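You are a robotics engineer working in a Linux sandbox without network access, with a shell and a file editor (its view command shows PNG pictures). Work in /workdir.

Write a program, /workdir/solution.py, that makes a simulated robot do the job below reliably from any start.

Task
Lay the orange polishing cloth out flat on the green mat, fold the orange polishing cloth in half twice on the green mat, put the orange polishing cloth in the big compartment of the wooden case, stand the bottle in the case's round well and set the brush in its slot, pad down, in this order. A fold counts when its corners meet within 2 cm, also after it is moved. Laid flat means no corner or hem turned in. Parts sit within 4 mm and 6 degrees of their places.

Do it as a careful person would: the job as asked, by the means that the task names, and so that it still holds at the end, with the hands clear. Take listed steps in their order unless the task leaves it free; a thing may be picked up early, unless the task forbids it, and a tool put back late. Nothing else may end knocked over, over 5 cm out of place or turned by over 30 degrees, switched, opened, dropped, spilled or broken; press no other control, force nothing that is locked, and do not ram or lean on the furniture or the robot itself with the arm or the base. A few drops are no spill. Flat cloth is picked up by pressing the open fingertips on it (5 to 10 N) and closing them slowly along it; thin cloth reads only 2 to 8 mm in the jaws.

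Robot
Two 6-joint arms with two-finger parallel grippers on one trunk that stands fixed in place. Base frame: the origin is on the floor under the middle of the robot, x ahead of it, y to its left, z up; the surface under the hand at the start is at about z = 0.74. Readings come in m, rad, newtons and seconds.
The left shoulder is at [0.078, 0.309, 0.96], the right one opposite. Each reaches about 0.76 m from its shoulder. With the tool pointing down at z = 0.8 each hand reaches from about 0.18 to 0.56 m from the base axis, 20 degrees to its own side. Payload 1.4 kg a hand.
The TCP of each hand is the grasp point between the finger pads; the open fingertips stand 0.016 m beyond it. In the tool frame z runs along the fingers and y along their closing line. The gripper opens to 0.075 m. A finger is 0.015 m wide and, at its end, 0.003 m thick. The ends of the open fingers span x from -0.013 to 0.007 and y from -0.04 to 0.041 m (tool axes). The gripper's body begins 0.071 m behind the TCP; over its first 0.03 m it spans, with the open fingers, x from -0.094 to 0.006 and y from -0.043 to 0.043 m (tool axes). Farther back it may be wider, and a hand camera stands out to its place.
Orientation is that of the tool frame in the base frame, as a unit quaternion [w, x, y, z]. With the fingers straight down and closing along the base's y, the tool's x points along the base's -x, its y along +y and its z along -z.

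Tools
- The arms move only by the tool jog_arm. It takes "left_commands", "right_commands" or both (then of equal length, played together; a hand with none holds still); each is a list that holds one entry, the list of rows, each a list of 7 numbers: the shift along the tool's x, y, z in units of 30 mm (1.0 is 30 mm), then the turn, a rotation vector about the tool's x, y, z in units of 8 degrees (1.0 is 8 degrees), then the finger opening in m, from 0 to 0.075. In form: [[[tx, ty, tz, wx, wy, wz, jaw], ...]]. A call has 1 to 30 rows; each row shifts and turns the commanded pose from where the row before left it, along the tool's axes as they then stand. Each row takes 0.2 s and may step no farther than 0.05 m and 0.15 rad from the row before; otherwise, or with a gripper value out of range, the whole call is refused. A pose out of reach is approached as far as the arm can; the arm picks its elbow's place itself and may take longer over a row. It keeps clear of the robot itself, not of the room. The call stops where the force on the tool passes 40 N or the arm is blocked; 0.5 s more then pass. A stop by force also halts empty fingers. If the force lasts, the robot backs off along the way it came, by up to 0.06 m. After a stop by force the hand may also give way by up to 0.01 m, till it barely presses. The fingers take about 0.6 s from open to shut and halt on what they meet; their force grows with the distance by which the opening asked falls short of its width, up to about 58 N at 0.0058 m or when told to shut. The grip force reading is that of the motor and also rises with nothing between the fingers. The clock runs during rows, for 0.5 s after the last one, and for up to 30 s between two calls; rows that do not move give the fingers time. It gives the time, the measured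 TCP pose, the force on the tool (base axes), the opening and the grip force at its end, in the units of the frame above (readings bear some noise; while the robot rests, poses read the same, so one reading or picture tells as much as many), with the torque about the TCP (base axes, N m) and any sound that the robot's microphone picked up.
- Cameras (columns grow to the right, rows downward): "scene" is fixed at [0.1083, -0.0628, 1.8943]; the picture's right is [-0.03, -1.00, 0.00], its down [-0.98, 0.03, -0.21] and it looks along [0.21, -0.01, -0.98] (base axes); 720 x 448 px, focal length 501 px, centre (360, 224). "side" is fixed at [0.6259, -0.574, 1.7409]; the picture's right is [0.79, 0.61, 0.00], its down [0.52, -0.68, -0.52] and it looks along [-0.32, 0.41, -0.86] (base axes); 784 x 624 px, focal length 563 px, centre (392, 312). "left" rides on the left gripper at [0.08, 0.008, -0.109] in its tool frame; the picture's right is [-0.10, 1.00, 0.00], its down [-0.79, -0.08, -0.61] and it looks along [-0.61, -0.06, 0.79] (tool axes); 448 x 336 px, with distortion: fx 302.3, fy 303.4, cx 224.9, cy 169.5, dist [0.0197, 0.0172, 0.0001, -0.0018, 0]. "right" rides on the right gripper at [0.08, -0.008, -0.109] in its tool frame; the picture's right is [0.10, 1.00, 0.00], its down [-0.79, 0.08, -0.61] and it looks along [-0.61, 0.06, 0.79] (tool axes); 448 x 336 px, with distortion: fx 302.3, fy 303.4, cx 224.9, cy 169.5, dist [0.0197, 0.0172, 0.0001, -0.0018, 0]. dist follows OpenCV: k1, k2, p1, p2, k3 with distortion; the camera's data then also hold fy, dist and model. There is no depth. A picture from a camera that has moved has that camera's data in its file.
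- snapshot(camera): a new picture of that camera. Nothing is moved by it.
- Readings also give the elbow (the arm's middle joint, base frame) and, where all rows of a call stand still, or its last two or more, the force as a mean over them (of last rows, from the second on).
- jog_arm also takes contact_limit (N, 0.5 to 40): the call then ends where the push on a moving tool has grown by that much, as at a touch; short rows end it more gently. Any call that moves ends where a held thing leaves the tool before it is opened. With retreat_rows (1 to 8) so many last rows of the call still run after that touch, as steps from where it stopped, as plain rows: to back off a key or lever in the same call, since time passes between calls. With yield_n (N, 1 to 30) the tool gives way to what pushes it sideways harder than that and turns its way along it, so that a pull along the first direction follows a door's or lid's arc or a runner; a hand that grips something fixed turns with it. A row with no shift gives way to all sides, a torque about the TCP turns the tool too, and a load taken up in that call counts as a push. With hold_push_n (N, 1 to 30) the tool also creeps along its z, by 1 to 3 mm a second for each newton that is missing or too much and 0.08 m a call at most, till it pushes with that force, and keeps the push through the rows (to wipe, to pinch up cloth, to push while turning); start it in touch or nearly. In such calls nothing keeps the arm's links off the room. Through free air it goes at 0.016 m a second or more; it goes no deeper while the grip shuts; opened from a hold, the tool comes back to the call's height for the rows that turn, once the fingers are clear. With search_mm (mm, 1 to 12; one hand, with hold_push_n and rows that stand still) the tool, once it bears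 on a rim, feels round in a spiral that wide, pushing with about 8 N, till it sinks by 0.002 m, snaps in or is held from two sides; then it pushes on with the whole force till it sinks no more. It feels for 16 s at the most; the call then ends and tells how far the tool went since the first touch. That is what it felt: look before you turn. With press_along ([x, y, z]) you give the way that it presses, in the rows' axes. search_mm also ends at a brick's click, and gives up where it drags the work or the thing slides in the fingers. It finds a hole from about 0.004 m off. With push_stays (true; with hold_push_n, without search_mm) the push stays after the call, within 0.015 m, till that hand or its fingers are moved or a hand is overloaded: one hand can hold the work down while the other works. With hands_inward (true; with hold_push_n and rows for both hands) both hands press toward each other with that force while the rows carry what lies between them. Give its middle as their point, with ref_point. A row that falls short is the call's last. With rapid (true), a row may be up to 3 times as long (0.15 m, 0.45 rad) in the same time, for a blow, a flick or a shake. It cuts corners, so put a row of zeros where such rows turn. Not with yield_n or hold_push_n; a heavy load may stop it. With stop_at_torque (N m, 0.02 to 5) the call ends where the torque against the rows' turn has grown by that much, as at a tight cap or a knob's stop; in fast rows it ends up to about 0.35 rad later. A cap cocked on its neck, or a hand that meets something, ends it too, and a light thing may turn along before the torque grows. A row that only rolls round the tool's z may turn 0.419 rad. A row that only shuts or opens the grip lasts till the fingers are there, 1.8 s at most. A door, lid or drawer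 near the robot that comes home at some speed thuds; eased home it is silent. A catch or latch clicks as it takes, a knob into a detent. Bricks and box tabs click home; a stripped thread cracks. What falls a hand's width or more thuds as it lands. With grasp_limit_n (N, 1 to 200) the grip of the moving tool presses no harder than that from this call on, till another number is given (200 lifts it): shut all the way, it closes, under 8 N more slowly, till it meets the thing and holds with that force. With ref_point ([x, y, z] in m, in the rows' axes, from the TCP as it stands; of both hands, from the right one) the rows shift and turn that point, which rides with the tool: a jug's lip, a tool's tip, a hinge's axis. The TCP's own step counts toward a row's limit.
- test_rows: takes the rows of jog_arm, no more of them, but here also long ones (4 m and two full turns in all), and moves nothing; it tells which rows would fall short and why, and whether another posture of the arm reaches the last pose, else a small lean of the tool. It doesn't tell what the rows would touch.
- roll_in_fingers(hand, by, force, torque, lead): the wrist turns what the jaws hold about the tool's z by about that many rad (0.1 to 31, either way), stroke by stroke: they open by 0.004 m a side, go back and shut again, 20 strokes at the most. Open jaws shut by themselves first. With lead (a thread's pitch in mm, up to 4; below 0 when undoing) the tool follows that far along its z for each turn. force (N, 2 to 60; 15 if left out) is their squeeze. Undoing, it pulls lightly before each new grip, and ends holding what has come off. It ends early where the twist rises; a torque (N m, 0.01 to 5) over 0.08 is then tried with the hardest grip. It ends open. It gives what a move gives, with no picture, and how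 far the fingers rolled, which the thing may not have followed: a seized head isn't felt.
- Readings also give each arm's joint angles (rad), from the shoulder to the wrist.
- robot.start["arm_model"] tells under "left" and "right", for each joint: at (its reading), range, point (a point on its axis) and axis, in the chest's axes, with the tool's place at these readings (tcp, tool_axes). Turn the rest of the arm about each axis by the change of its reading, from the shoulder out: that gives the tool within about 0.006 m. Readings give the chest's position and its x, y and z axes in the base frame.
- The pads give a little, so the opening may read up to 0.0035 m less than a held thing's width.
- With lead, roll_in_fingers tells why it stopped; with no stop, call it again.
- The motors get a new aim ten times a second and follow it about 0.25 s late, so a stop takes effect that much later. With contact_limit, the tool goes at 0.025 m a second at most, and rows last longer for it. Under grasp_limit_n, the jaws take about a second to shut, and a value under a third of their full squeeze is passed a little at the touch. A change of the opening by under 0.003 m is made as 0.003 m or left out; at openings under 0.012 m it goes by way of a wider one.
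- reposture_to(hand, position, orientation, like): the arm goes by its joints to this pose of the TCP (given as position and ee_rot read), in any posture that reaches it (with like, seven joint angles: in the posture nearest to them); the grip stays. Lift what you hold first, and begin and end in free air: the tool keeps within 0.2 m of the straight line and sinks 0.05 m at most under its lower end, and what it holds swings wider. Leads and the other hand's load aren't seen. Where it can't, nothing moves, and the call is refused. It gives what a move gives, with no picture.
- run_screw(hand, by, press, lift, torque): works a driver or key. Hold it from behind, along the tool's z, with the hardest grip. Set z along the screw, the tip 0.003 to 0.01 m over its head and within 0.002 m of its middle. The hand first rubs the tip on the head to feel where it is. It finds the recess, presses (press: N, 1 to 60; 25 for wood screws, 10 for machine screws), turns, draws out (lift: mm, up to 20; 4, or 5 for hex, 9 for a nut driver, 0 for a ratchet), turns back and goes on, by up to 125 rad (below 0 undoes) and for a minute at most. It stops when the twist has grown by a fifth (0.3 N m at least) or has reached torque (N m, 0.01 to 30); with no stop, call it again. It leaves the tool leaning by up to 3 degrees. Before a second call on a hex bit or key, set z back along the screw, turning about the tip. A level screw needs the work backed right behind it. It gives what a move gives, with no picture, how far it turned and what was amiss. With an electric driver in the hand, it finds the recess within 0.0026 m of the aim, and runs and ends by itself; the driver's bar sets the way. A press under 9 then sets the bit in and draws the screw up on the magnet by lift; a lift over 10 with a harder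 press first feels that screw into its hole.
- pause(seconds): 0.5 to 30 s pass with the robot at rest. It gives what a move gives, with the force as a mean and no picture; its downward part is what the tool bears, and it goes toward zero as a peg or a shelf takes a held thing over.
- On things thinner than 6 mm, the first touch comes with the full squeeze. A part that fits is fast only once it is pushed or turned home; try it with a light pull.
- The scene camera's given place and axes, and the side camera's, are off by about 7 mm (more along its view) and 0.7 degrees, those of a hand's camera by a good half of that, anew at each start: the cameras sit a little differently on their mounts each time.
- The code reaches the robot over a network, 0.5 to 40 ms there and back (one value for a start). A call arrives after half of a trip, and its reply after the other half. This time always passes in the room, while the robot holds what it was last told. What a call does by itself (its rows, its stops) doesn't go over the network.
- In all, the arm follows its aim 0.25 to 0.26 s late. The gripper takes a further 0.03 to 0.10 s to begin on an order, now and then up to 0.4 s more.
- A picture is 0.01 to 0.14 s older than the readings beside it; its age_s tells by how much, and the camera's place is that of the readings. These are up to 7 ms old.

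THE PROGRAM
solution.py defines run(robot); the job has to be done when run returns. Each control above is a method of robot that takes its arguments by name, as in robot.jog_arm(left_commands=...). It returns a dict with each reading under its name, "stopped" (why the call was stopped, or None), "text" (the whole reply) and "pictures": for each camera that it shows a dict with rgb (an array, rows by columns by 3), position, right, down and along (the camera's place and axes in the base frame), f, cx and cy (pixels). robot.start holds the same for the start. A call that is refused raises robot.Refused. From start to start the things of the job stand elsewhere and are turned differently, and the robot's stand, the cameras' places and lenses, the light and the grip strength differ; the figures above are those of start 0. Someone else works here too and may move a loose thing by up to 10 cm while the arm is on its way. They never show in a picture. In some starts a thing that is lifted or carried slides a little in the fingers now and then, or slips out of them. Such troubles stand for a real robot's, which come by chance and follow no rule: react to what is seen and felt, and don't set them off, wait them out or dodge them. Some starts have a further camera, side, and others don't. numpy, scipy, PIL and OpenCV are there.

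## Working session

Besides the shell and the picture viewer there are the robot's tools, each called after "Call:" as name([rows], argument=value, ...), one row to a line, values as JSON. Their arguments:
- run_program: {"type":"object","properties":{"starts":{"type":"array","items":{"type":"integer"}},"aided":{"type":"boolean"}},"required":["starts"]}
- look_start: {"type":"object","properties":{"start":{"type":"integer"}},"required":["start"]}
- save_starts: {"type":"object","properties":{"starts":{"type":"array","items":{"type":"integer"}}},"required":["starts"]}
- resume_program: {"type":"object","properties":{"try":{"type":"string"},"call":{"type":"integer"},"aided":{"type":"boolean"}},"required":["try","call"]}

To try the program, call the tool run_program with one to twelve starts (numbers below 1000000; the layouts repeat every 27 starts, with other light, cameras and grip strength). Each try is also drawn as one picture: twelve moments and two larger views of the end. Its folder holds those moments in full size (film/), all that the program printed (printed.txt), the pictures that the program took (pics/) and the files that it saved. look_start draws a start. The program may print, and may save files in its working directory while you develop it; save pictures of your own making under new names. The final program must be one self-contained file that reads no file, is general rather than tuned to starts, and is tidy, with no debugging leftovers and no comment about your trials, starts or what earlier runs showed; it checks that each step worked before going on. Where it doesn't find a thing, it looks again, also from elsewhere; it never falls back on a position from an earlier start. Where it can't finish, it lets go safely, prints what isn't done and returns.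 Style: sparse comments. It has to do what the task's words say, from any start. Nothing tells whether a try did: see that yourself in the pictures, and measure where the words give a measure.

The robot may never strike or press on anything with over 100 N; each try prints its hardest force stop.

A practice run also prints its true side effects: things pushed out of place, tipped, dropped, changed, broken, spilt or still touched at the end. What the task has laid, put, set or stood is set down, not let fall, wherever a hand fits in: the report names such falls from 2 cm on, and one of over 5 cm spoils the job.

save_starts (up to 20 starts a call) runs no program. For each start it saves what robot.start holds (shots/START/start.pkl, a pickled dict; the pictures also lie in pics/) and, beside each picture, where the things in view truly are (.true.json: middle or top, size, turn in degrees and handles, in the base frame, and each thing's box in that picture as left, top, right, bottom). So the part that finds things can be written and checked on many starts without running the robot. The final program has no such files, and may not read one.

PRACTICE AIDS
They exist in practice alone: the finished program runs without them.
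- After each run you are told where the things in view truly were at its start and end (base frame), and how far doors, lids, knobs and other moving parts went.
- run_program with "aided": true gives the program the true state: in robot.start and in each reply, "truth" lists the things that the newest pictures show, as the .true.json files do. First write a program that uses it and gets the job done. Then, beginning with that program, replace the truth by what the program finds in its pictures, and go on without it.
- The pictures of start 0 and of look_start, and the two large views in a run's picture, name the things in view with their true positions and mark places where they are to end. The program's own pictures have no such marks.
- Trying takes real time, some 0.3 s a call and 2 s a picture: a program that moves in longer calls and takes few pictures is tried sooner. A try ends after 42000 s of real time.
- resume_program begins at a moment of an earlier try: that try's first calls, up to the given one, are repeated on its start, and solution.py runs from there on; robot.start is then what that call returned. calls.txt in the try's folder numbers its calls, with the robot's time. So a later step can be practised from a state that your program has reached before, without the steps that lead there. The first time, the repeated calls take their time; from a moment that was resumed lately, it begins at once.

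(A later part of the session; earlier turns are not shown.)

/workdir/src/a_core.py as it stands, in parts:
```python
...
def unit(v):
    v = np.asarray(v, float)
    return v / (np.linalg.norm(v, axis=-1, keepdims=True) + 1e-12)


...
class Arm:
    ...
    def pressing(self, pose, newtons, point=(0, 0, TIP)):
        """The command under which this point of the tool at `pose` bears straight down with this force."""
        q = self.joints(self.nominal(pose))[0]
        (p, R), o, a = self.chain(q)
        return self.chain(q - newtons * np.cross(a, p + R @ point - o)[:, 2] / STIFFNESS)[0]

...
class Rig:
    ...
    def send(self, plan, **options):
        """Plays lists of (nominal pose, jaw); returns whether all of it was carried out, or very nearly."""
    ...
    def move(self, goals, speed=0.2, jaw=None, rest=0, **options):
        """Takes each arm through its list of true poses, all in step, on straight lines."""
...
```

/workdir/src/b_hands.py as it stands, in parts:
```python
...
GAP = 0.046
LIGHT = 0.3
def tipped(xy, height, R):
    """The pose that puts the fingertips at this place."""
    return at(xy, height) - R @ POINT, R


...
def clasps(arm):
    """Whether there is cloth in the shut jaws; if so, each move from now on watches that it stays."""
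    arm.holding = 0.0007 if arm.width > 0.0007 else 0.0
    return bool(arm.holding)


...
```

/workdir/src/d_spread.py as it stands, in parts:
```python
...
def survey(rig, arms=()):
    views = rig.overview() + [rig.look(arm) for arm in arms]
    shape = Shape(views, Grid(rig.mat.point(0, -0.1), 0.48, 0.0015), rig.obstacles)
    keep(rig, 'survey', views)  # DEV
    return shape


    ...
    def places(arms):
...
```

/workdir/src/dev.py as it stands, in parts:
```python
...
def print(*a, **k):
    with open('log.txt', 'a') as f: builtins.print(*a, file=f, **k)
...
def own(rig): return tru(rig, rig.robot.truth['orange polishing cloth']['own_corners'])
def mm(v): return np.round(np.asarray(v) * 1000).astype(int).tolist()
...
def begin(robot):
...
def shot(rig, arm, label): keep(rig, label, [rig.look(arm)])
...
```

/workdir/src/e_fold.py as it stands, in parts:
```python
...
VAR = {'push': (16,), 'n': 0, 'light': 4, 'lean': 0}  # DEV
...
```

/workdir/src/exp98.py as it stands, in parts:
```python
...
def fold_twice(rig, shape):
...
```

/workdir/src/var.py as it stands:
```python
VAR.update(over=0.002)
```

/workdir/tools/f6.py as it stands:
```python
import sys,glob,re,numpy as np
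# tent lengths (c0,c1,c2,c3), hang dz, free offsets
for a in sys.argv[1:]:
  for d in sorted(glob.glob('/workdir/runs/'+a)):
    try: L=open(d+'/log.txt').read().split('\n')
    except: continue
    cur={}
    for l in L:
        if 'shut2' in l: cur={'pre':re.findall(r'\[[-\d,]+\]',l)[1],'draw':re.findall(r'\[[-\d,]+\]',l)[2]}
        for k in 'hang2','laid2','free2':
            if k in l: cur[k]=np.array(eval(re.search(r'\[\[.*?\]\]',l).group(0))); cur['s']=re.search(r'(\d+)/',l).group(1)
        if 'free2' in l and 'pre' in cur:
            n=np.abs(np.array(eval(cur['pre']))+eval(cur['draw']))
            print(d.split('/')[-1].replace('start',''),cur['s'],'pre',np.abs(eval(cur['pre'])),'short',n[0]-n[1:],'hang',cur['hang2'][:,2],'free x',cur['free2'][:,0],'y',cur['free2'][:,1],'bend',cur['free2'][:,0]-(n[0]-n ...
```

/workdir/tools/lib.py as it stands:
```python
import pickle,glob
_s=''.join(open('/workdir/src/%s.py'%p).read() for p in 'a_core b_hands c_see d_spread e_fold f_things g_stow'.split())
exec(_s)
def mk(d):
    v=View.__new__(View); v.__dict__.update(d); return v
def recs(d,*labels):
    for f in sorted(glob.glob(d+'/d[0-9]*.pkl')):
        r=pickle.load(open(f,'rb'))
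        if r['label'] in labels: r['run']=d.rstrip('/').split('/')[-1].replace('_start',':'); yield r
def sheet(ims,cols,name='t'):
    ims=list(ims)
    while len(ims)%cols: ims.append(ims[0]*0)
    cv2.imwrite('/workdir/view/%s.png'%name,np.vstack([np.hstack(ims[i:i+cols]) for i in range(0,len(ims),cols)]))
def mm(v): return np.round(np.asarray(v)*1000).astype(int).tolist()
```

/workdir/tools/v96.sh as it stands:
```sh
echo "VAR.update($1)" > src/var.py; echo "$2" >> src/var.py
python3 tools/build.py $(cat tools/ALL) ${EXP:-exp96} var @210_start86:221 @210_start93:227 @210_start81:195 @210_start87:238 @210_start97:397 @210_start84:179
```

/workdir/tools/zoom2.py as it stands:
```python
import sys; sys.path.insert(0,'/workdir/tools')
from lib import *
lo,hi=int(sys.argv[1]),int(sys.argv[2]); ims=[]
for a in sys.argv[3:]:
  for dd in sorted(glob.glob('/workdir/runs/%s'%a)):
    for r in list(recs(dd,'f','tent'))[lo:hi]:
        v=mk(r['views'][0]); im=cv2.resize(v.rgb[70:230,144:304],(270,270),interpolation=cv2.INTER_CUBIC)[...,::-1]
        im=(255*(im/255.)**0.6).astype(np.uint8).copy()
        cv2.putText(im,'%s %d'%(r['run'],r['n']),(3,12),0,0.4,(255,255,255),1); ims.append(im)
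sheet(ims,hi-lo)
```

View /workdir/view/t.png

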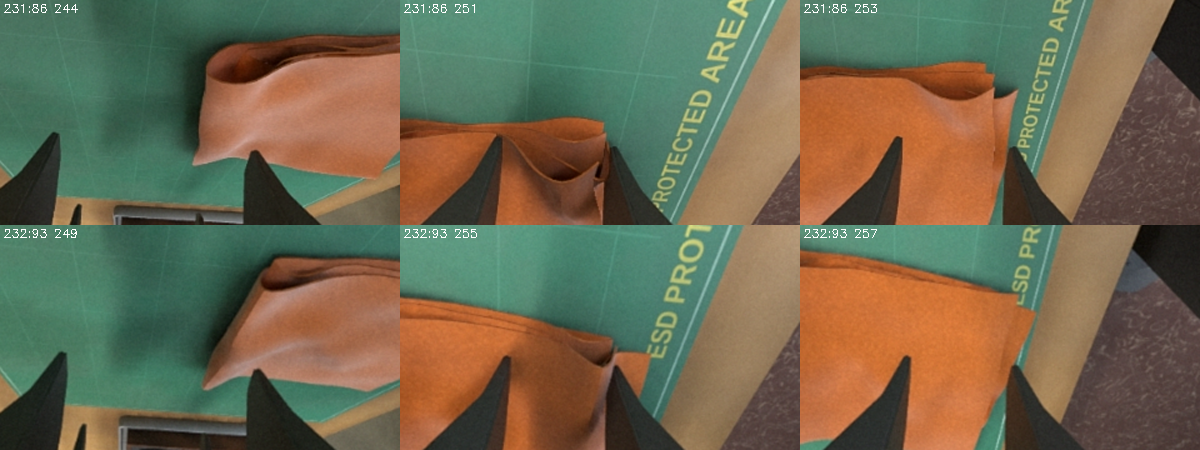

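```bash
cd /workdir && cat > src/exp97.py <<'EOF'
VAR.update(up=0.06, pin=0, inw=0.012)
def slow_pinch(rig, places, gap=GAP, push=6.0, floor=0.0, ease=0.0, light=LIGHT):
    c0 = own(rig)[rig.order]
    def bear(plan):
        rig.send({arm: [(arm.pressing(tipped(places[arm][0], floor, places[arm][1]), force), jaw) for force, jaw in steps] for arm, steps in plan.items()})
    def see():
        shot(rig, rig.right, 'f')
        print('   jaw', mm(rig.left.width), mm(rig.right.width), mm((own(rig)[rig.order] - c0)[:, 0]), mm((own(rig)[rig.order] - c0)[:, 1]))
    def to(heights, **k): return rig.move({arm: [tipped(xy, floor + h, R) for h in heights] for arm, (xy, R) in places.items()}, speed=0.12, **k)
    def squeeze(a, b, n): return [(push, j) for j in np.linspace(a, b, n)]
    press = [(force, gap) for force in np.linspace(0, push, 4)]
    end = [(light, 0.019)] * 2 + [(light, j) for j in np.linspace(0.019, 0, 5)]
    L, R = rig.arms
    inward = unit(places[R][0] - places[L][0])
    to((0.03, 0.008), jaw=gap)
    bear({L: press + squeeze(gap, 0.019, 12) + end, **({R: press} if VAR['pin'] else {})})
    rig.move({L: tipped(places[L][0] + VAR['inw'] * inward, VAR['up'], places[L][1])}, speed=0.08); see()
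    bear({R: press[3 * VAR['pin']:] + squeeze(gap, 0.05, 6)}); see()
    rig.move({L: tipped(places[L][0] + 0.002 * inward, 0.02, places[L][1])}, speed=0.08)
    bear({R: squeeze(0.05, 0.019, 8)}); see()
    bear({R: end})
    to((0.015,))
    return all([clasps(arm) for arm in places])
def main(robot):
    global LIMIT, pinch, halved
    LIMIT = 9999; pinch = slow_pinch; halved = lambda *a: True
    rig = begin(robot)
    fold_twice(rig, survey(rig))
EOF
EXP=exp97 sh tools/v96.sh "pin=1,up=0.05,inw=0.01"
```

```text
(no output)
```

Call:
resume_program(try="210_start86", call=221, aided=true)

```text
start 86: the program ran to its end; ended at 400 s after 29 calls; force stops 0; side effects: none; picture: runs/233_start86/film.png
truly, at the start (base frame, m): orange polishing cloth middle [0.467, -0.252, 0.757], its own corners [[0.46, -0.149, 0.741], [0.478, -0.227, 0.741], [0.525, -0.346, 0.741], [0.504, -0.221, 0.75]], 23% lying open; green mat top [0.475, 0.045, 0.74], turned -90.0 degrees; big compartment of the wooden case top [0.435, 0.398, 0.75], turned -90.0 degrees; cleaner bottle middle [0.495, 0.646, 0.789], turned -20.0 degrees; record brush middle [0.399, 0.532, 0.76], turned -81.0 degrees; cleaning job tray middle [0.435, 0.41, 0.747], turned -90.0 degrees; wooden case middle [0.435, 0.368, 0.758], turned -90.0 degrees
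truly, at the end (base frame, m): orange polishing cloth middle [0.423, 0.005, 0.743], its own corners [[0.345, -0.048, 0.742], [0.378, -0.055, 0.741], [0.383, -0.061, 0.741], [0.362, -0.052, 0.742]], 27% lying open; green mat top [0.475, 0.045, 0.74], turned -90.0 degrees; big compartment of the wooden case top [0.435, 0.398, 0.75], turned -90.0 degrees; cleaner bottle middle [0.495, 0.646, 0.789], turned -20.0 degrees; record brush middle [0.399, 0.532, 0.76], turned -81.0 degrees; wooden case middle [0.435, 0.368, 0.758], turned -90.0 degrees; cleaning job tray middle [0.435, 0.41, 0.747], turned -90.0 degrees
truly, parts that move: channel one fader slides from 0 (shut) to 70 (open) mm: 0 at the start, 0 to 0 on the way, 0 at the end; channel two fader slides from 0 (shut) to 70 (open) mm: 8 at the start, 8 to 8 on the way, 8 at the end; channel three fader slides from 0 (shut) to 70 (open) mm: 4 at the start, 4 to 4 on the way, 4 at the end; channel four fader slides from 0 (shut) to 70 (open) mm: 0 at the start, 0 to 0 on the way, 0 at the end; channel five fader slides from 0 (shut) to 70 (open) mm: 8 at the start, 8 to 8 on the way, 8 at the end; channel six fader slides from 0 (shut) to 70 (open) mm: 4 at the start, 4 to 4 on the way, 4 at the end; effect fader slides from 0 (shut) to 70 (open) mm: 0 at the start, 0 to 0 on the way, 0 at the end; group fader slides from 0 (shut) to 70 (open) mm: 0 at the start, 0 to 0 on the way, 0 at the end
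```

Call:
resume_program(try="210_start93", call=227, aided=true)

```text
start 93: the program ran to its end; ended at 402 s after 29 calls; force stops 0; side effects: none; picture: runs/234_start93/film.png
truly, at the start (base frame, m): orange polishing cloth middle [0.416, -0.271, 0.757], its own corners [[0.419, -0.165, 0.741], [0.416, -0.246, 0.741], [0.467, -0.361, 0.741], [0.456, -0.253, 0.741]], 25% lying open; green mat top [0.475, -0.005, 0.74], turned -90.0 degrees; big compartment of the wooden case top [0.435, 0.348, 0.75], turned -90.0 degrees; cleaner bottle middle [0.471, 0.583, 0.789], turned -25.0 degrees; record brush middle [0.399, 0.482, 0.76], turned -81.0 degrees; cleaning job tray middle [0.435, 0.36, 0.747], turned -90.0 degrees; wooden case middle [0.435, 0.318, 0.758], turned -90.0 degrees
truly, at the end (base frame, m): orange polishing cloth middle [0.419, -0.002, 0.748], its own corners [[0.34, -0.036, 0.741], [0.361, -0.061, 0.744], [0.368, -0.066, 0.741], [0.351, -0.046, 0.743]], 27% lying open; green mat top [0.475, -0.005, 0.74], turned -90.0 degrees; big compartment of the wooden case top [0.435, 0.348, 0.75], turned -90.0 degrees; cleaner bottle middle [0.471, 0.583, 0.789], turned -25.0 degrees; record brush middle [0.399, 0.482, 0.76], turned -81.0 degrees; wooden case middle [0.435, 0.318, 0.758], turned -90.0 degrees; cleaning job tray middle [0.435, 0.36, 0.747], turned -90.0 degrees
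truly, parts that move: channel one fader slides from 0 (shut) to 70 (open) mm: 0 at the start, 0 to 0 on the way, 0 at the end; channel two fader slides from 0 (shut) to 70 (open) mm: 8 at the start, 8 to 8 on the way, 8 at the end; channel three fader slides from 0 (shut) to 70 (open) mm: 4 at the start, 4 to 4 on the way, 4 at the end; channel four fader slides from 0 (shut) to 70 (open) mm: 0 at the start, 0 to 0 on the way, 0 at the end; channel five fader slides from 0 (shut) to 70 (open) mm: 8 at the start, 8 to 8 on the way, 8 at the end; channel six fader slides from 0 (shut) to 70 (open) mm: 4 at the start, 4 to 4 on the way, 4 at the end
```

```bash
cd /workdir && cat runs/23[34]_*/log.txt | grep -E "jaw|EXC|stopped" | cut -c1-170; python3 tools/f6.py '23[34]_*'; python3 tools/zoom2.py 0 6 '23[34]_*'
```

```text
   jaw 2 75 [11, 10, 1, 4] [26, 26, 34, 35]
   jaw 2 49 [15, 16, -7, -5] [18, 18, 33, 33]
   jaw 2 18 [26, 27, -25, -25] [-1, -2, 20, 20]
   jaw 2 75 [4, 2, 3, 1] [20, 22, 29, 27]
   jaw 2 50 [15, 13, -4, -10] [10, 12, 26, 24]
   jaw 2 17 [28, 28, -21, -26] [-3, 0, 5, 10]
233_86 40 pre [130 125 126 124] short [14 18 19] hang [24 22 20] free x [17 38 33] y [ -4 -13  -7] bend [ 3 20 14]
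234_93 41 pre [129 122 122 124] short [ 9 20 20] hang [18 22 18] free x [11 28 21] y [-10 -30 -25] bend [2 8 1]
```

View /workdir/view/t.png

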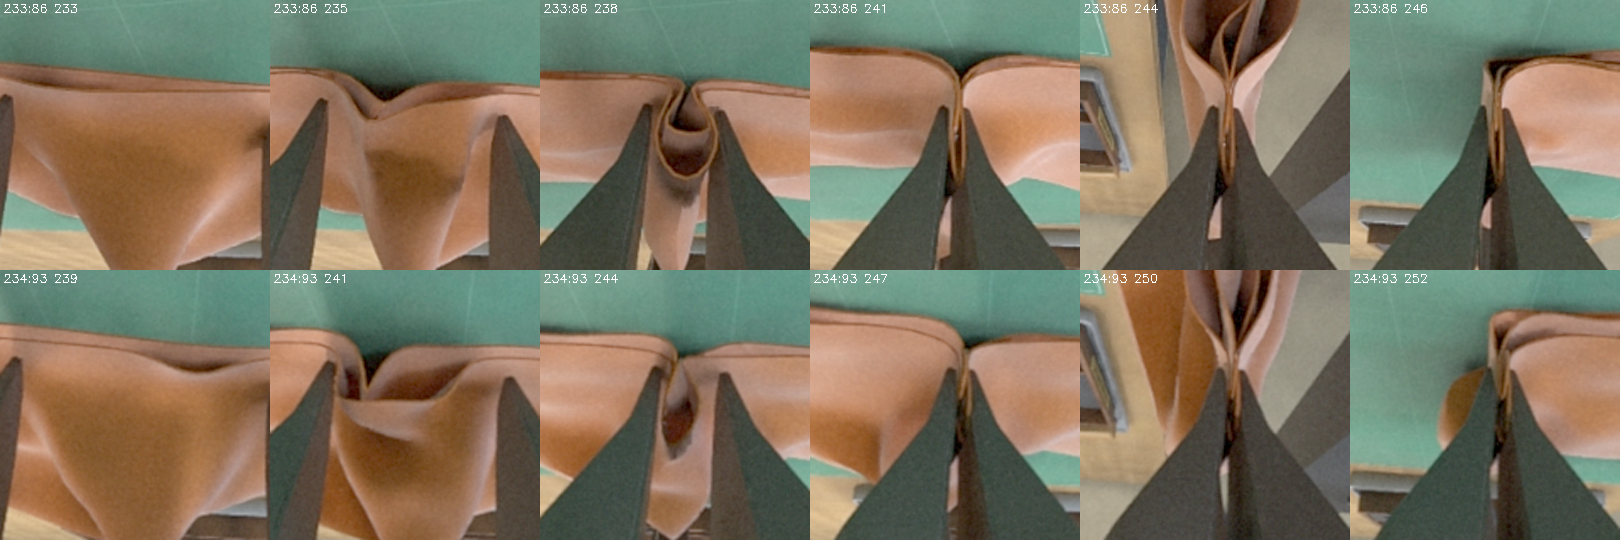

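```bash
cd /workdir && sed -n '/^def tunnel/,/^def pack/p' src/old_fold.py; for d in runs/1[45]*; do grep -l "def convey" $d/solution.py 2>/dev/null; done | awk -F/ '{print $2}' | tr '\n' ' '; echo; grep -h -E "fold2|fold_twice|laid" runs/14[89]_*/log.txt runs/15[0-2]_*/log.txt | cut -c1-150 | head -40
```

```text
def tunnel(rig, shape, xy, ridge):
    """Draws both layers of a hem up into an arch under which a finger fits."""
    arm = rig.left
    R = pinch_tool(rig, arm, xy, ridge, 0.3)
    if R is None or not hover(rig, {arm: (xy, R)}, OPEN) or not unmoved(rig, arm, shape):
        return False
    rig.move({arm: [tipped(xy, h, R) for h in (0.03, 0.008)]}, speed=0.12)
    rig.send({arm: [(arm.pressing(tipped(xy, 0, R), f), OPEN) for f in np.linspace(0, 18, 4)]})
    rig.grip([arm], 0.032, 7)
    return rig.move({arm: [tipped(xy, h, R) for h in (0.008, 0.05)]}, speed=0.12)


def scoop(rig, xy, ahead, depth, gap):
    """Slides the left hand's lower finger under an edge and shuts the hand on it."""
    arm, toe = rig.left, np.array([0, gap / 2 + 0.003, TIP])

    def pose(R, advance, height):
        return at(xy + advance * way(ahead), height) - R @ toe, R

    tools = [tool(ahead + np.pi / 2 + turn, tilt, -0.85) for turn in (0, 0.15, 0.3) for tilt in (0, 0.15, 0.3)]
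    R = next((R for R in tools if min(arm.margin(pose(R, s, 0)) for s in (-0.012, depth)) > 0.1), None)
    if R is None:
        print('   no scoop tool')  # DEV
        return False
    rig.swing({arm: pose(R, -0.012, 0.06)}, jaw=gap)
    rig.move({arm: [pose(R, -0.012, 0.012), pose(R, -0.01, 0.001)]}, speed=0.1, rest=1)
    keep(rig, 'scoop', [rig.look(arm)])  # DEV
    print('   toe', mm(arm.pose[0] + R @ toe - at(xy)), arm.force)  # DEV
    rig.move({arm: pose(R, depth, 0.001)}, speed=0.04, rest=1)
    keep(rig, 'scoop', [rig.look(arm)])  # DEV
    print('   toe', mm(arm.pose[0] + R @ toe - at(xy)), arm.force)  # DEV
    rig.grip([arm], 0, 3)
    keep(rig, 'scoop', [rig.look(arm)])  # DEV
    arm.holding = 0.0007 if arm.width > 0.0007 else 0.0
    return arm.width > 0.0015


def convey(rig, path, yaw, speed=0.12):
    """Takes the left fingertips through (xy, height, lean), the hand leaning to the left at least that much."""
    arm, poses = rig.left, []
    for xy, height, lean in path:
        out = arm.bearing(xy)
        options = [tipped(xy, height, rot(tilt * np.array([np.sin(out), -np.cos(out), 0])) @ tool(yaw, 0, -lean))
                   for tilt in np.arange(0, 1.0, 0.04)]
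        poses.append(next((p for p in options if arm.margin(p) > 0.13), options[-1]))
    print('   convey', np.round([np.arccos(-R[2, 2]) for _, R in poses], 2))  # DEV
    return rig.move({arm: poses}, speed=speed)


def fold_twice(rig, shape):
    """The left hand takes the strip's left end by its faces and lays it on the right end."""
    arm, mat = rig.left, rig.mat
    centre, yaw, _ = shape.misfit(STRIP)
    left = way(yaw + np.pi / 2)
    end = centre + SIDE / 2 * left
    if not tunnel(rig, shape, end - 0.014 * left, yaw + np.pi / 2):
        return False
    say(rig, 'tunnel', True)  # DEV
    if not scoop(rig, end, yaw - np.pi / 2, 0.018, 0.03):
        return False
    say(rig, 'gripped')  # DEV
    grip = tip(arm)[:2]
    bite, aside = (end - grip) @ left, (grip - end) @ way(yaw)
    print('   bite', mm([bite, aside]))  # DEV
    convey(rig, [(grip, 0.03, 0.8), (mat.point(mat.local(grip)[0], 0.19), 0.06, 0.6)], mat.yaw)
    shape = survey(rig)
    say(rig, 'dragged', True)  # DEV
    corners, _ = shape.box()
    goal, yaw = (corners[1, -1] + corners[-1, -1]) / 2, heading(corners[1, -1] - corners[-1, -1])
    left = way(yaw + np.pi / 2)
    print('   goal', mm(goal - mat.centre), yaw)  # DEV
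    goal = goal + aside * way(yaw)
    path = [(0.18, 0.07, 0.55), (0.125, 0.09, 0.2), (0.07, 0.06, 0), (bite + 0.02, 0.03, 0), (bite + 0.005, 0.012, 0)]
    convey(rig, [(goal + s * left, height, lean) for s, height, lean in path], yaw)
    say(rig, 'down2', True)  # DEV
    arm.holding = 0.0
    rig.grip([arm], 0.02, 3)
    say(rig, 'open2')  # DEV
    convey(rig, [(goal - 0.015 * left, 0.012, 0), (goal - 0.015 * left, 0.06, 0)], yaw, 0.08)
    return True


def pack(rig, shape):

[378 643s] fold_twice [139, 46, 42] open 0.32 top 33 [[-50,-113,6],[-43,9,4],[-199,-106,0],[-49,-100,32]] w [267, 248]
  setback fold_twice the pinch missed the cloth
[189 294s] fold_twice [95, 15, 66] open 0.48 top 28 [[-118,-112,1],[99,-100,4],[109,-91,1],[-112,-111,1]] w [252, 249]
   ! stopped 292 row 1 (left hand): the held thing left the tool; the commanded pose is now the  ['advance', 'fold_twice', 'bear'] [2.8, -2.2, 0.7] [1
[323 525s] fold_twice [98, 123, 7] open 0.27 top 30 [[-45,-116,1],[-51,-93,10],[-32,-110,7],[-28,-110,4]] w [267, 255]
[470 760s] fold_twice [98, 63, 9] open 0.28 top 28 [[-52,-108,1],[-33,-92,1],[-27,-97,6],[-52,-109,1]] w [267, 252]
[339 592s] fold_twice [94, 123, 5] open 0.27 top 17 [[-26,-47,7],[-28,-46,1],[-16,-37,1],[-19,-44,7]] w [244, 244]
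  setback fold_twice the pinch missed the cloth
[279 464s] fold_twice [100, 10, 72] open 0.49 top 18 [[-108,-7,3],[-103,-3,18],[129,-18,1],[142,-7,1]] w [244, 252]
[314 523s] fold_twice [96, 119, 11] open 0.28 top 26 [[-61,-16,1],[-53,-3,21],[-25,-4,2],[-61,-12,1]] w [237, 244]
[266 444s] fold_twice [102, 66, 9] open 0.27 top 27 [[-59,-115,5],[-43,-100,1],[-34,-103,5],[-62,-112,7]] w [250, 252]
[491 824s] fold_twice [92, 122, 4] open 0.26 top 19 [[-26,-104,1],[-30,-106,7],[-25,-108,7],[-18,-103,1]] w [240, 245]
[328 624s] fold_twice [107, 115, 10] open 0.27 top 38 [[-30,32,5],[-41,35,1],[2,25,3],[-26,27,4]] w [242, 255]
[324 584s] fold_twice [97, 104, 16] open 0.32 top 17 [[-49,-11,2],[1,-6,1],[-34,5,1],[-35,18,2]] w [241, 244]
[525 950s] fold_twice [84, 109, 9] open 0.33 top 27 [[-33,18,1],[-7,10,1],[-33,-24,8],[-62,-5,8]] w [241, 246]
```

```bash
cd /workdir && ls && wc -l src/*.py && cat tools/ALL && cat src/e_fold.py
```

```text
pics
runs
shots
solution.py
src
src_bak_060
src_bak_108
src_bak_127
src_bak_128
src_bak_136
src_bak_161
src_bak_166
src_bak_184
src_bak_189
src_bak_195
src_bak_200
src_bak_204
src_bak_206
src_bak_210
start0
tools
view
   652 src/a_core.py
   217 src/b_hands.py
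   151 src/c_see.py
   477 src/d_spread.py
   111 src/dev.py
   279 src/e_fold.py
    47 src/exp1.py
    36 src/exp10.py
    16 src/exp11.py
    21 src/exp12.py
    22 src/exp13.py
     4 src/exp14.py
    15 src/exp15.py
    21 src/exp16.py
    29 src/exp17.py
    18 src/exp18.py
     5 src/exp19.py
    19 src/exp2.py
    19 src/exp20.py
    30 src/exp21.py
    27 src/exp22.py
    21 src/exp23.py
    21 src/exp24.py
    40 src/exp25.py
    46 src/exp26.py
    66 src/exp27.py
    49 src/exp28.py
    28 src/exp29.py
    60 src/exp3.py
    33 src/exp30.py
    57 src/exp31.py
    51 src/exp32.py
    11 src/exp33.py
    23 src/exp34.py
    34 src/exp35.py
    27 src/exp36.py
    47 src/exp37.py
    72 src/exp38.py
    37 src/exp4.py
    16 src/exp40.py
    18 src/exp41.py
    30 src/exp42.py
    31 src/exp43.py
    10 src/exp44.py
    36 src/exp45.py
    21 src/exp46.py
    21 src/exp47.py
    20 src/exp48.py
     8 src/exp49.py
    25 src/exp5.py
    38 src/exp50.py
    19 src/exp51.py
    32 src/exp52.py
    12 src/exp53.py
    36 src/exp54.py
    10 src/exp55.py
    64 src/exp56.py
    13 src/exp57.py
    39 src/exp58.py
    25 src/exp59.py
    36 src/exp6.py
     9 src/exp60.py
    19 src/exp61.py
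    29 src/exp62.py
    18 src/exp63.py
     5 src/exp64.py
    17 src/exp65.py
    22 src/exp66.py
    28 src/exp7.py
    58 src/exp70.py
    42 src/exp71.py
    10 src/exp72.py
    58 src/exp73.py
     6 src/exp74.py
    10 src/exp75.py
    34 src/exp76.py
    35 src/exp77.py
    22 src/exp78.py
    24 src/exp79.py
     5 src/exp8.py
    41 src/exp80.py
    34 src/exp81.py
    20 src/exp82.py
    12 src/exp83.py
    21 src/exp84.py
     9 src/exp85.py
     8 src/exp86.py
    13 src/exp87.py
    21 src/exp88.py
    36 src/exp89.py
    50 src/exp9.py
    20 src/exp90.py
    29 src/exp91.py
    20 src/exp92.py
    21 src/exp93.py
     9 src/exp94.py
    11 src/exp95.py
     5 src/exp96.py
    28 src/exp97.py
    52 src/exp98.py
    21 src/exp99.py
    49 src/exp_cal.py
   191 src/f_things.py
     4 src/full.py
   237 src/g_stow.py
    33 src/h_run.py
    43 src/k.py
    45 src/kin0.py
   167 src/old_fold.py
     2 src/var.py
    61 src/x_book.py
    50 src/x_flip.py
    58 src/x_single.py
    32 src/x_smooth.py
    33 src/x_trial.py
    54 src/x_util.py
  5490 total
a_core b_hands c_see d_spread e_fold f_things g_stow h_run dev


# ---------------------------------------------------------------- folding and packing the cloth

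FOUR_LAYERS = 0.0021
SHOVEL, BITE = 1.05, 0.026
VAR = {'push': (16,), 'n': 0, 'light': 4, 'lean': 0}  # DEV
BRINK = (-0.04, 0.07), (-0.015, 0.04), (0.03, 0.028)
Grip = namedtuple("Grip", "outs tilts gap push lead stack")
SINGLE = Grip((0.076, 0.076), (0.47, 0.47), GAP, 6, 0.0025, 0.004)
DOUBLE = Grip((0.05, 0.046), (0.47, 0.65), OPEN, 10, 0.0015, 0.006)


def unmoved(view, shape):
    """Whether a hand's camera still finds the cloth where the survey did."""
    cloth, bare = (view.sample(mask, shape.grid.points(height)) > 0.5
                   for mask, height in zip(cloth_pixels(view), (0.01, 0.002)))
    depth = shape.depth()
    steep = np.linalg.norm(shape.grid.xy - view.pos[:2], axis=-1) < 1.6 * (view.pos[2] - TABLE)
    wrong = steep & bare & (depth > 0.012) | largest(steep & cloth) & (depth < -0.015) & (depth > -0.035)
    if wrong.sum() * shape.grid.step ** 2 > 1e-4: print('   unmoved', int(wrong.sum() * shape.grid.step ** 2 * 1e6)); _moved.append((view.__dict__, shape.mask, shape.grid.origin)); pickle.dump(_moved, open('moved.pkl', 'wb'))  # DEV
    return wrong.sum() * shape.grid.step ** 2 < 0.001


def halved(rig, places, lead):
    """Raises the ridge a little and tells whether the cloth then reaches equally far on both sides of each hand."""
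    rig.move({arm: tipped(xy, 0.03, R) for arm, (xy, R) in places.items()}, speed=0.08, rest=1)
    spans = []
    for arm in places:
        view, grip, yaw = rig.look(arm), tip(arm)[:2] + lead, facing(arm.pose[1])
        for side in (1, -1):
            points = np.array([[at(grip + t * way(yaw) + s * way(yaw + side * np.pi / 2), 0.002)
                                for s in np.arange(0.05, 0.135, 0.001)] for t in np.arange(0, 0.025, 0.003)])
            spans.append(0.05 + 0.001 * np.median(view.sample(cloth_pixels(view)[0], points).sum(1)))
        keep(rig, 'tent', [view]); c = (own(rig)[:, :2] - grip) @ rot([0, 0, yaw])[:2, :2]; c = c[c[:, 0] < 0.1]; c = c[np.argsort(-c[:, 1])]; print('  [%d] tent' % rig.robot.n, arm.side[0], mm(spans[-2:]), 'true', mm(c[:, 1]), mm(c[:, 0]), 'w', mm(arm.width * 10))  # DEV
    return np.ptp(spans) < 0.012


def take_middle(rig, shape, grip):
    """Both hands pinch the cloth's middle line, each on its own side."""
    corners = shape.box()[0]
    hems = {side: (corners[1, side] + corners[-1, side]) / 2 for side in (1, -1)}
    centre, across = (hems[1] + hems[-1]) / 2, unit(hems[1] - hems[-1])
    if grip is DOUBLE:
        across = way(shape.misfit(TURNED)[1] + np.pi / 2)
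        centre = np.mean([rim(shape, centre, way(heading(across) + side * np.pi / 2)) for side in (1, -1)], 0)
    centre = (rim(shape, centre, across) + rim(shape, centre, -across)) / 2
    lead = grip.lead * way(heading(across) - np.pi / 2)
    places = {arm: (centre - lead + arm.sign * out * across, tool(heading(-arm.sign * across), tilt, arm.sign * VAR['lean'] * (grip is DOUBLE)))
              for arm, out, tilt in zip(rig.arms, grip.outs, grip.tilts)}
    if min(arm.margin(tipped(xy, 0, R)) for arm, (xy, R) in places.items()) < 0.04:
        if grip is DOUBLE:
            turn(rig, shape, TURNED, (rig.mat.local(centre)[0] - 0.01, lane(rig) + 0.02), 0.05)
        else:
            near = {arm: corners[-1, arm.sign] + 0.014 * np.array([1, -arm.sign]) for arm in rig.arms}
            stroke(rig, {arm: (xy, xy + [-0.022, 0.004]) for arm, xy in near.items()})
        raise Setback("the cloth was out of reach")
    above = {arm: tipped(centre + arm.sign * 0.116 * across, 0.06, R) for arm, (xy, R) in places.items()}
    must(rig.swing(above, jaw=grip.gap))
    must(all(unmoved(rig.look(arm), shape) for arm in places), "the cloth has been moved")
    c0 = own(rig)[rig.order]  # DEV
    push = grip.push
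    if grip is DOUBLE: push = VAR['push'][VAR['n'] % len(VAR['push'])]; VAR['n'] += 1  # DEV
    good = pinch(rig, places, grip.gap, push, ease=0.019, light=VAR['light'] if grip is DOUBLE else LIGHT)
    if grip is DOUBLE: print('  [%d] shut2 g%d e19 tilt 0' % (rig.robot.n, grip.gap * 100000 + push), *[str(mm(x)).replace(' ', '') for x in ((c0[:, :2] - centre) @ way(heading(across) + np.pi / 2), (shot(rig, rig.right, 'f') or own(rig)[rig.order] - c0)[:, :2] @ way(heading(across) + np.pi / 2), (own(rig)[rig.order] - c0)[:, :2] @ across)], 'w', mm(rig.left.width * 10) * 100 + mm(rig.right.width * 10))  # DEV
    if not (good and (halved(rig, places, lead) if grip is SINGLE else 0.0021 < rig.right.width < 0.006 and (halved(rig, places, lead) or True))):
        iron(rig, places, min(grip.gap + 0.004, OPEN), 0.4 * grip.push)
        raise Setback("the pinch missed the middle")
    say(rig, 'pinched')  # DEV


def fold(rig, shape, grip, crease):
    """Both hands lift the cloth by its middle line and draw it over the table's edge, one half on the other."""
    mat = rig.mat
    take_middle(rig, shape, grip)
    span, (x, y) = between(rig) + 0.006, mat.local((tip(rig.left) + tip(rig.right)) / 2)

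    def pose(arm, xy, height):
        R = tool(mat.yaw - arm.sign * np.pi / 2, grip.tilts[arm is rig.right])
        return tipped(xy, height, R) if arm.margin(tipped(xy, height, R)) > 0.06 else nearest(rig, arm, xy, height, R)

    def go(path, y=lane(rig), span=span, **options):
        goals = {arm: [pose(arm, mat.point(x, y + arm.sign * span / 2), height) for x, height in path] for arm in rig.arms}
        must(rig.move(goals, **options) or not rig.left.holding)

    go([(x - 0.01, 0.06), (x - 0.06, 0.14)], y, speed=0.1)
    go([(rig.edge - 0.045, 0.14)], rest=2)
    rel(rig, 'hang' + '12'[grip is DOUBLE], mat.yaw)  # DEV
    go([*[(rig.edge + s, height) for s, height in BRINK], (rig.edge + 0.075, grip.stack), (crease, grip.stack)], speed=0.12, rest=1)
    rel(rig, 'laid' + '12'[grip is DOUBLE], mat.yaw)  # DEV
    rig.left.holding = rig.right.holding = 0.0
    go([(crease + 0.012, 0.008)], speed=0.06, jaw=0.02, rest=2)
    go([(crease + 0.022 + grip.gap / 2, 0.01), (crease + 0.032 + grip.gap / 2, 0.05)], speed=0.06, jaw=OPEN)
    rel(rig, 'free' + '12'[grip is DOUBLE], mat.yaw)  # DEV
    go([(crease, 0.08)], span=0.23)


def fold_once(rig, shape):
    ordered(rig)  # DEV
    fold(rig, shape, SINGLE, np.clip(rig.mat.local([0.48, 0])[0], -0.005, 0.05) - 0.015)


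def fold_twice(rig, shape):
    fold(rig, shape, DOUBLE, -0.03 - 0.015 * remote(rig))


def turn(rig, shape, size, place, angle=np.pi / 2):
    """The right hand's open fingertips bear on the folded cloth, turn it and slide it to this place on the mat."""
    def pose(share, height):
        *xy, yaw = first + share * (last - first)
        return tipped(xy, height, tool(yaw - 0.35, 0.45))

    arm, first = rig.right, np.hstack(shape.misfit(size)[:2])
    last = np.r_[rig.mat.point(*place), rig.mat.yaw + angle]
    must(rig.swing({arm: pose(0, 0.07)}, jaw=OPEN) and unmoved(rig.look(arm), shape), "the cloth has been moved")
    must(rig.move({arm: [pose(0, height) for height in (0.03, 0.006)]}, speed=0.12))
    rig.send({arm: [(arm.pressing(pose(share, 0), 4), OPEN) for share in np.r_[0, 0, np.linspace(0, 1.07, 19), 1.07, 1]]})
    rig.move({arm: [pose(1, height) for height in (0.01, 0.04)]}, speed=0.12)
    rel(rig, 'turned', rig.mat.yaw)  # DEV


def turn_strip(rig, shape):
    turn(rig, shape, STRIP, (-0.015 - 0.02 * remote(rig), lane(rig)), np.pi / 2 + 0.1)


def turn_square(rig, shape):
    turn(rig, shape, SQUARE, (-0.045, -0.005))


def rim(shape, centre, outward):
    """The middle of the outline's side that faces this way."""
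    d = shape.ring - centre
    far = (d @ outward)[(np.abs(cross(d, outward)) < 0.03) & (d @ outward > 0.03)]
    must(len(far), "the cloth has been moved")
    return centre + np.median(far) * outward


def scoop(rig, shape):
    """The right hand pins the folded cloth while a finger of the left one slides under its crease. Unlike a pinch,
    this takes all layers and does not shift them."""
    arm, pin = rig.arms
    centre, yaw, _ = shape.misfit(SQUARE)
    outward, R = way(yaw + np.pi / 2), tool(yaw, 0, -SHOVEL)
    crease = rim(shape, centre, outward)

    def shovel(out, height, width=0.04, push=0):
        toe = np.array([-0.003, width / 2 + 0.003, TIP])
        pose = at(crease + out * outward, height) - R @ toe, R
        return (arm.pressing(pose, push, toe), width) if push else pose

    def pinning(height):
        return tipped(crease - 0.085 * outward, height, tool(yaw + np.pi / 2, 0.45))

    must(arm.margin(shovel(-BITE, 0)) > 0.03, "the cloth is out of reach")
    must(rig.swing({arm: shovel(0.04, 0.07), pin: pinning(0.07)}, jaw=OPEN))
    must(unmoved(rig.look(pin), shape), "the cloth has been moved")
    arm.jaw = 0.04
    must(rig.move({arm: [shovel(0.015, h) for h in (0.03, 0.008)], pin: [pinning(h) for h in (0.03, 0.008)]}, speed=0.1))
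    rig.send({pin: [(pin.pressing(pinning(0.003), 4), OPEN)],
              arm: [shovel(out, 0, push=1.5) for out in np.r_[0.015, 0.015, np.linspace(0.015, -BITE, 6), -BITE]]})
    rel(rig, 'under', yaw + np.pi / 2, arm); shot(rig, pin, 'f')  # DEV
    rig.send({arm: [(arm.nominal(shovel(-BITE, 0.002, width)), width) for width in (0.03, 0.02, 0.01, 0, 0, 0)]})
    rig.move({pin: [pinning(h) for h in (0.01, 0.05)]}, speed=0.12)
    rig.park(pin)
    rel(rig, 'wedged 0 w%d' % (arm.width * 1e4), yaw + np.pi / 2, arm)  # DEV
    if not (clasps(arm) and arm.width > FOUR_LAYERS):
        unclasp(rig, [arm], 0.012)
        rig.move({arm: [shovel(0.01, h, 0.012) for h in (0.004, 0.04)]}, speed=0.1)
        raise Setback("the left hand did not get under all layers")
    return crease - BITE * outward


def tow(rig, arm, tilt, path, speed=0.1):
    """Draws the cloth by the crease in the jaws through (x, y, height, lean); the hand turns as the cloth trails."""
    last, course, poses = np.r_[tip(arm), path[0][3]], facing(arm.aim[1]) + arm.sign * np.pi / 2, []
    for stop in path:
        for *xy, height, lean in np.linspace(last, stop, int(norm(stop[:3] - last[:3]) / 0.018) + 2)[1:]:
            course = heading(xy - last[:2] + 0.08 * way(course))
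            poses.append(nearest(rig, arm, xy, height, tool(course - arm.sign * np.pi / 2, tilt, -arm.sign * lean)))
            last = np.r_[xy, height, lean]
    must(rig.move({arm: poses}, speed=speed))


def pack(rig, shape):
    """The left hand tows the cloth over the case's rim into the bay; hanging free, its layers would fan out."""
    arm, case = rig.left, rig.case
    grip, tilt = scoop(rig, shape), 0
    path = (-0.185, 0.048, 0.9), (-0.05, 0.048, 0.7), (0.0, 0.034, 0.6), (0.046, 0.022, 0.5)
    tow(rig, arm, tilt, [np.r_[grip + [0, 0.03], 0.025, SHOVEL],
                         *(np.r_[case.point(BAY + [0, s]), height, lean] for s, height, lean in path)])
    yaw = heading(case.R[:, 1]) - np.pi / 2
    rel(rig, 'bay', yaw + np.pi / 2, arm)  # DEV
    unclasp(rig, [arm], 0.018)
    rig.move({arm: [nearest(rig, arm, case.point(BAY + [0, s]), height, tool(yaw, tilt, -lean))
                    for s, height, lean in ((0.06, 0.028, 0.3), (0.07, 0.06, 0.3), (0.06, 0.1, 0.3))]}, speed=0.08)


def on_case(rig):
    """The cloth in or on the case, whose wood is of its hue but darker."""
    rig.left.jaw = OPEN
    view = inspect(rig, rig.left, at(rig.case.point(BAY), FLOOR), 0.24)
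    keep(rig, 'bay', [view])  # DEV
    return Shape([view], Grid(rig.case.point((0, 0)), 0.24, 0.001), height=FLOOR + 0.004, dimmest=-0.55)


def is_packed(rig):
    shape = on_case(rig)
    if shape.area > 0.001: print('   bay', spreadof(rig), mm(shape.misfit(SQUARE)[2]), mm(np.ptp(shape.ring, axis=0)), mm(np.abs([rig.case.local(xy) - BAY for xy in shape.ring]).max(0)))  # DEV
    return shape.fits(SQUARE, 0.014) and max(np.abs(rig.case.local(xy) - BAY).max() for xy in shape.ring) < 0.083


def fetch(rig):
    """Takes hold of the cloth if it lies in the case or on top of it."""
    arm = rig.left
    for _ in range(3):
        rig.park()
        on_table = survey(rig).area
        shape = on_case(rig)
        in_bay = np.abs((shape.grid.xy - rig.case.point(BAY)) @ rig.case.R[:2, :2]).max(-1) < 0.045
        if shape.area > 0.001 and shape.depth()[in_bay].max() > 0.02:
            spot = shape.deepest(in_bay), FLOOR
        elif shape.area > 0.001 and on_table < 0.003 and shape.depth().max() > 0.015:
            spot = shape.deepest(), RIM
        else:
            return False
        if take_top(rig, [arm], *spot):
            return True
        release(rig, [arm])
    return False


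def advance(rig, step, shape, size, within):
    """Tries the step as long as the cloth's outline is of this size; returns the outline that comes of it."""
    for _ in range(4):
        must(shape.fits(size, within), "the cloth lies askew")
        done = False
        try:
            step(rig, shape)
            done = True
        except Setback as setback:
            print('  setback', step.__name__, setback)  # DEV
            must(not any(arm.holding for arm in rig.arms), setback)
        release(rig, rig.arms)
        shape = survey(rig)
        say(rig, step.__name__ + ' %s' % (mm([shape.misfit(z)[2] for z in (FLAT, STRIP, TURNED, SQUARE)]) if shape.area > 0.001 else None))  # DEV
        if done:
            return shape
    raise Setback("the hands did not get hold of the cloth")


def is_square(rig, shape):
    view = inspect(rig, rig.right, at(shape.centre), 0.2)
    rig.park()
    keep(rig, 'sq', [view])  # DEV
    shape = Shape([view], Grid(shape.centre, 0.14, 0.001), rig.obstacles, 0.005)
    if shape.area > 0.001: print('   square', spreadof(rig), mm(shape.misfit(SQUARE)[2]), mm(cv2.minAreaRect(shape.ring.astype(np.float32))[1]))  # DEV
    return shape.fits(SQUARE, 0.016)


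def fold_and_pack(rig, shape):
    shape = advance(rig, fold_once, shape, FLAT, 0.012)
    shape = advance(rig, turn_strip, shape, STRIP, 0.014)
    shape = advance(rig, fold_twice, shape, TURNED, 0.016)
    shape = advance(rig, turn_square, shape, SQUARE, 0.03)
    must(shape.area > 0.001 and is_square(rig, shape), "the corners do not meet")
    locate_case(rig)
    advance(rig, pack, shape, SQUARE, 0.03)
    must(is_packed(rig), "the cloth does not lie folded in the case")


def put_cloth_away(rig):
    for attempt in range(12):
        try:
            return fold_and_pack(rig, spread(rig, attempt > 0))
        except Setback as setback:
            print("Spreading the cloth anew:", setback)
        if not any(arm.holding for arm in rig.arms):
            fetch(rig)
    raise Failed("the cloth would not stay folded")
```

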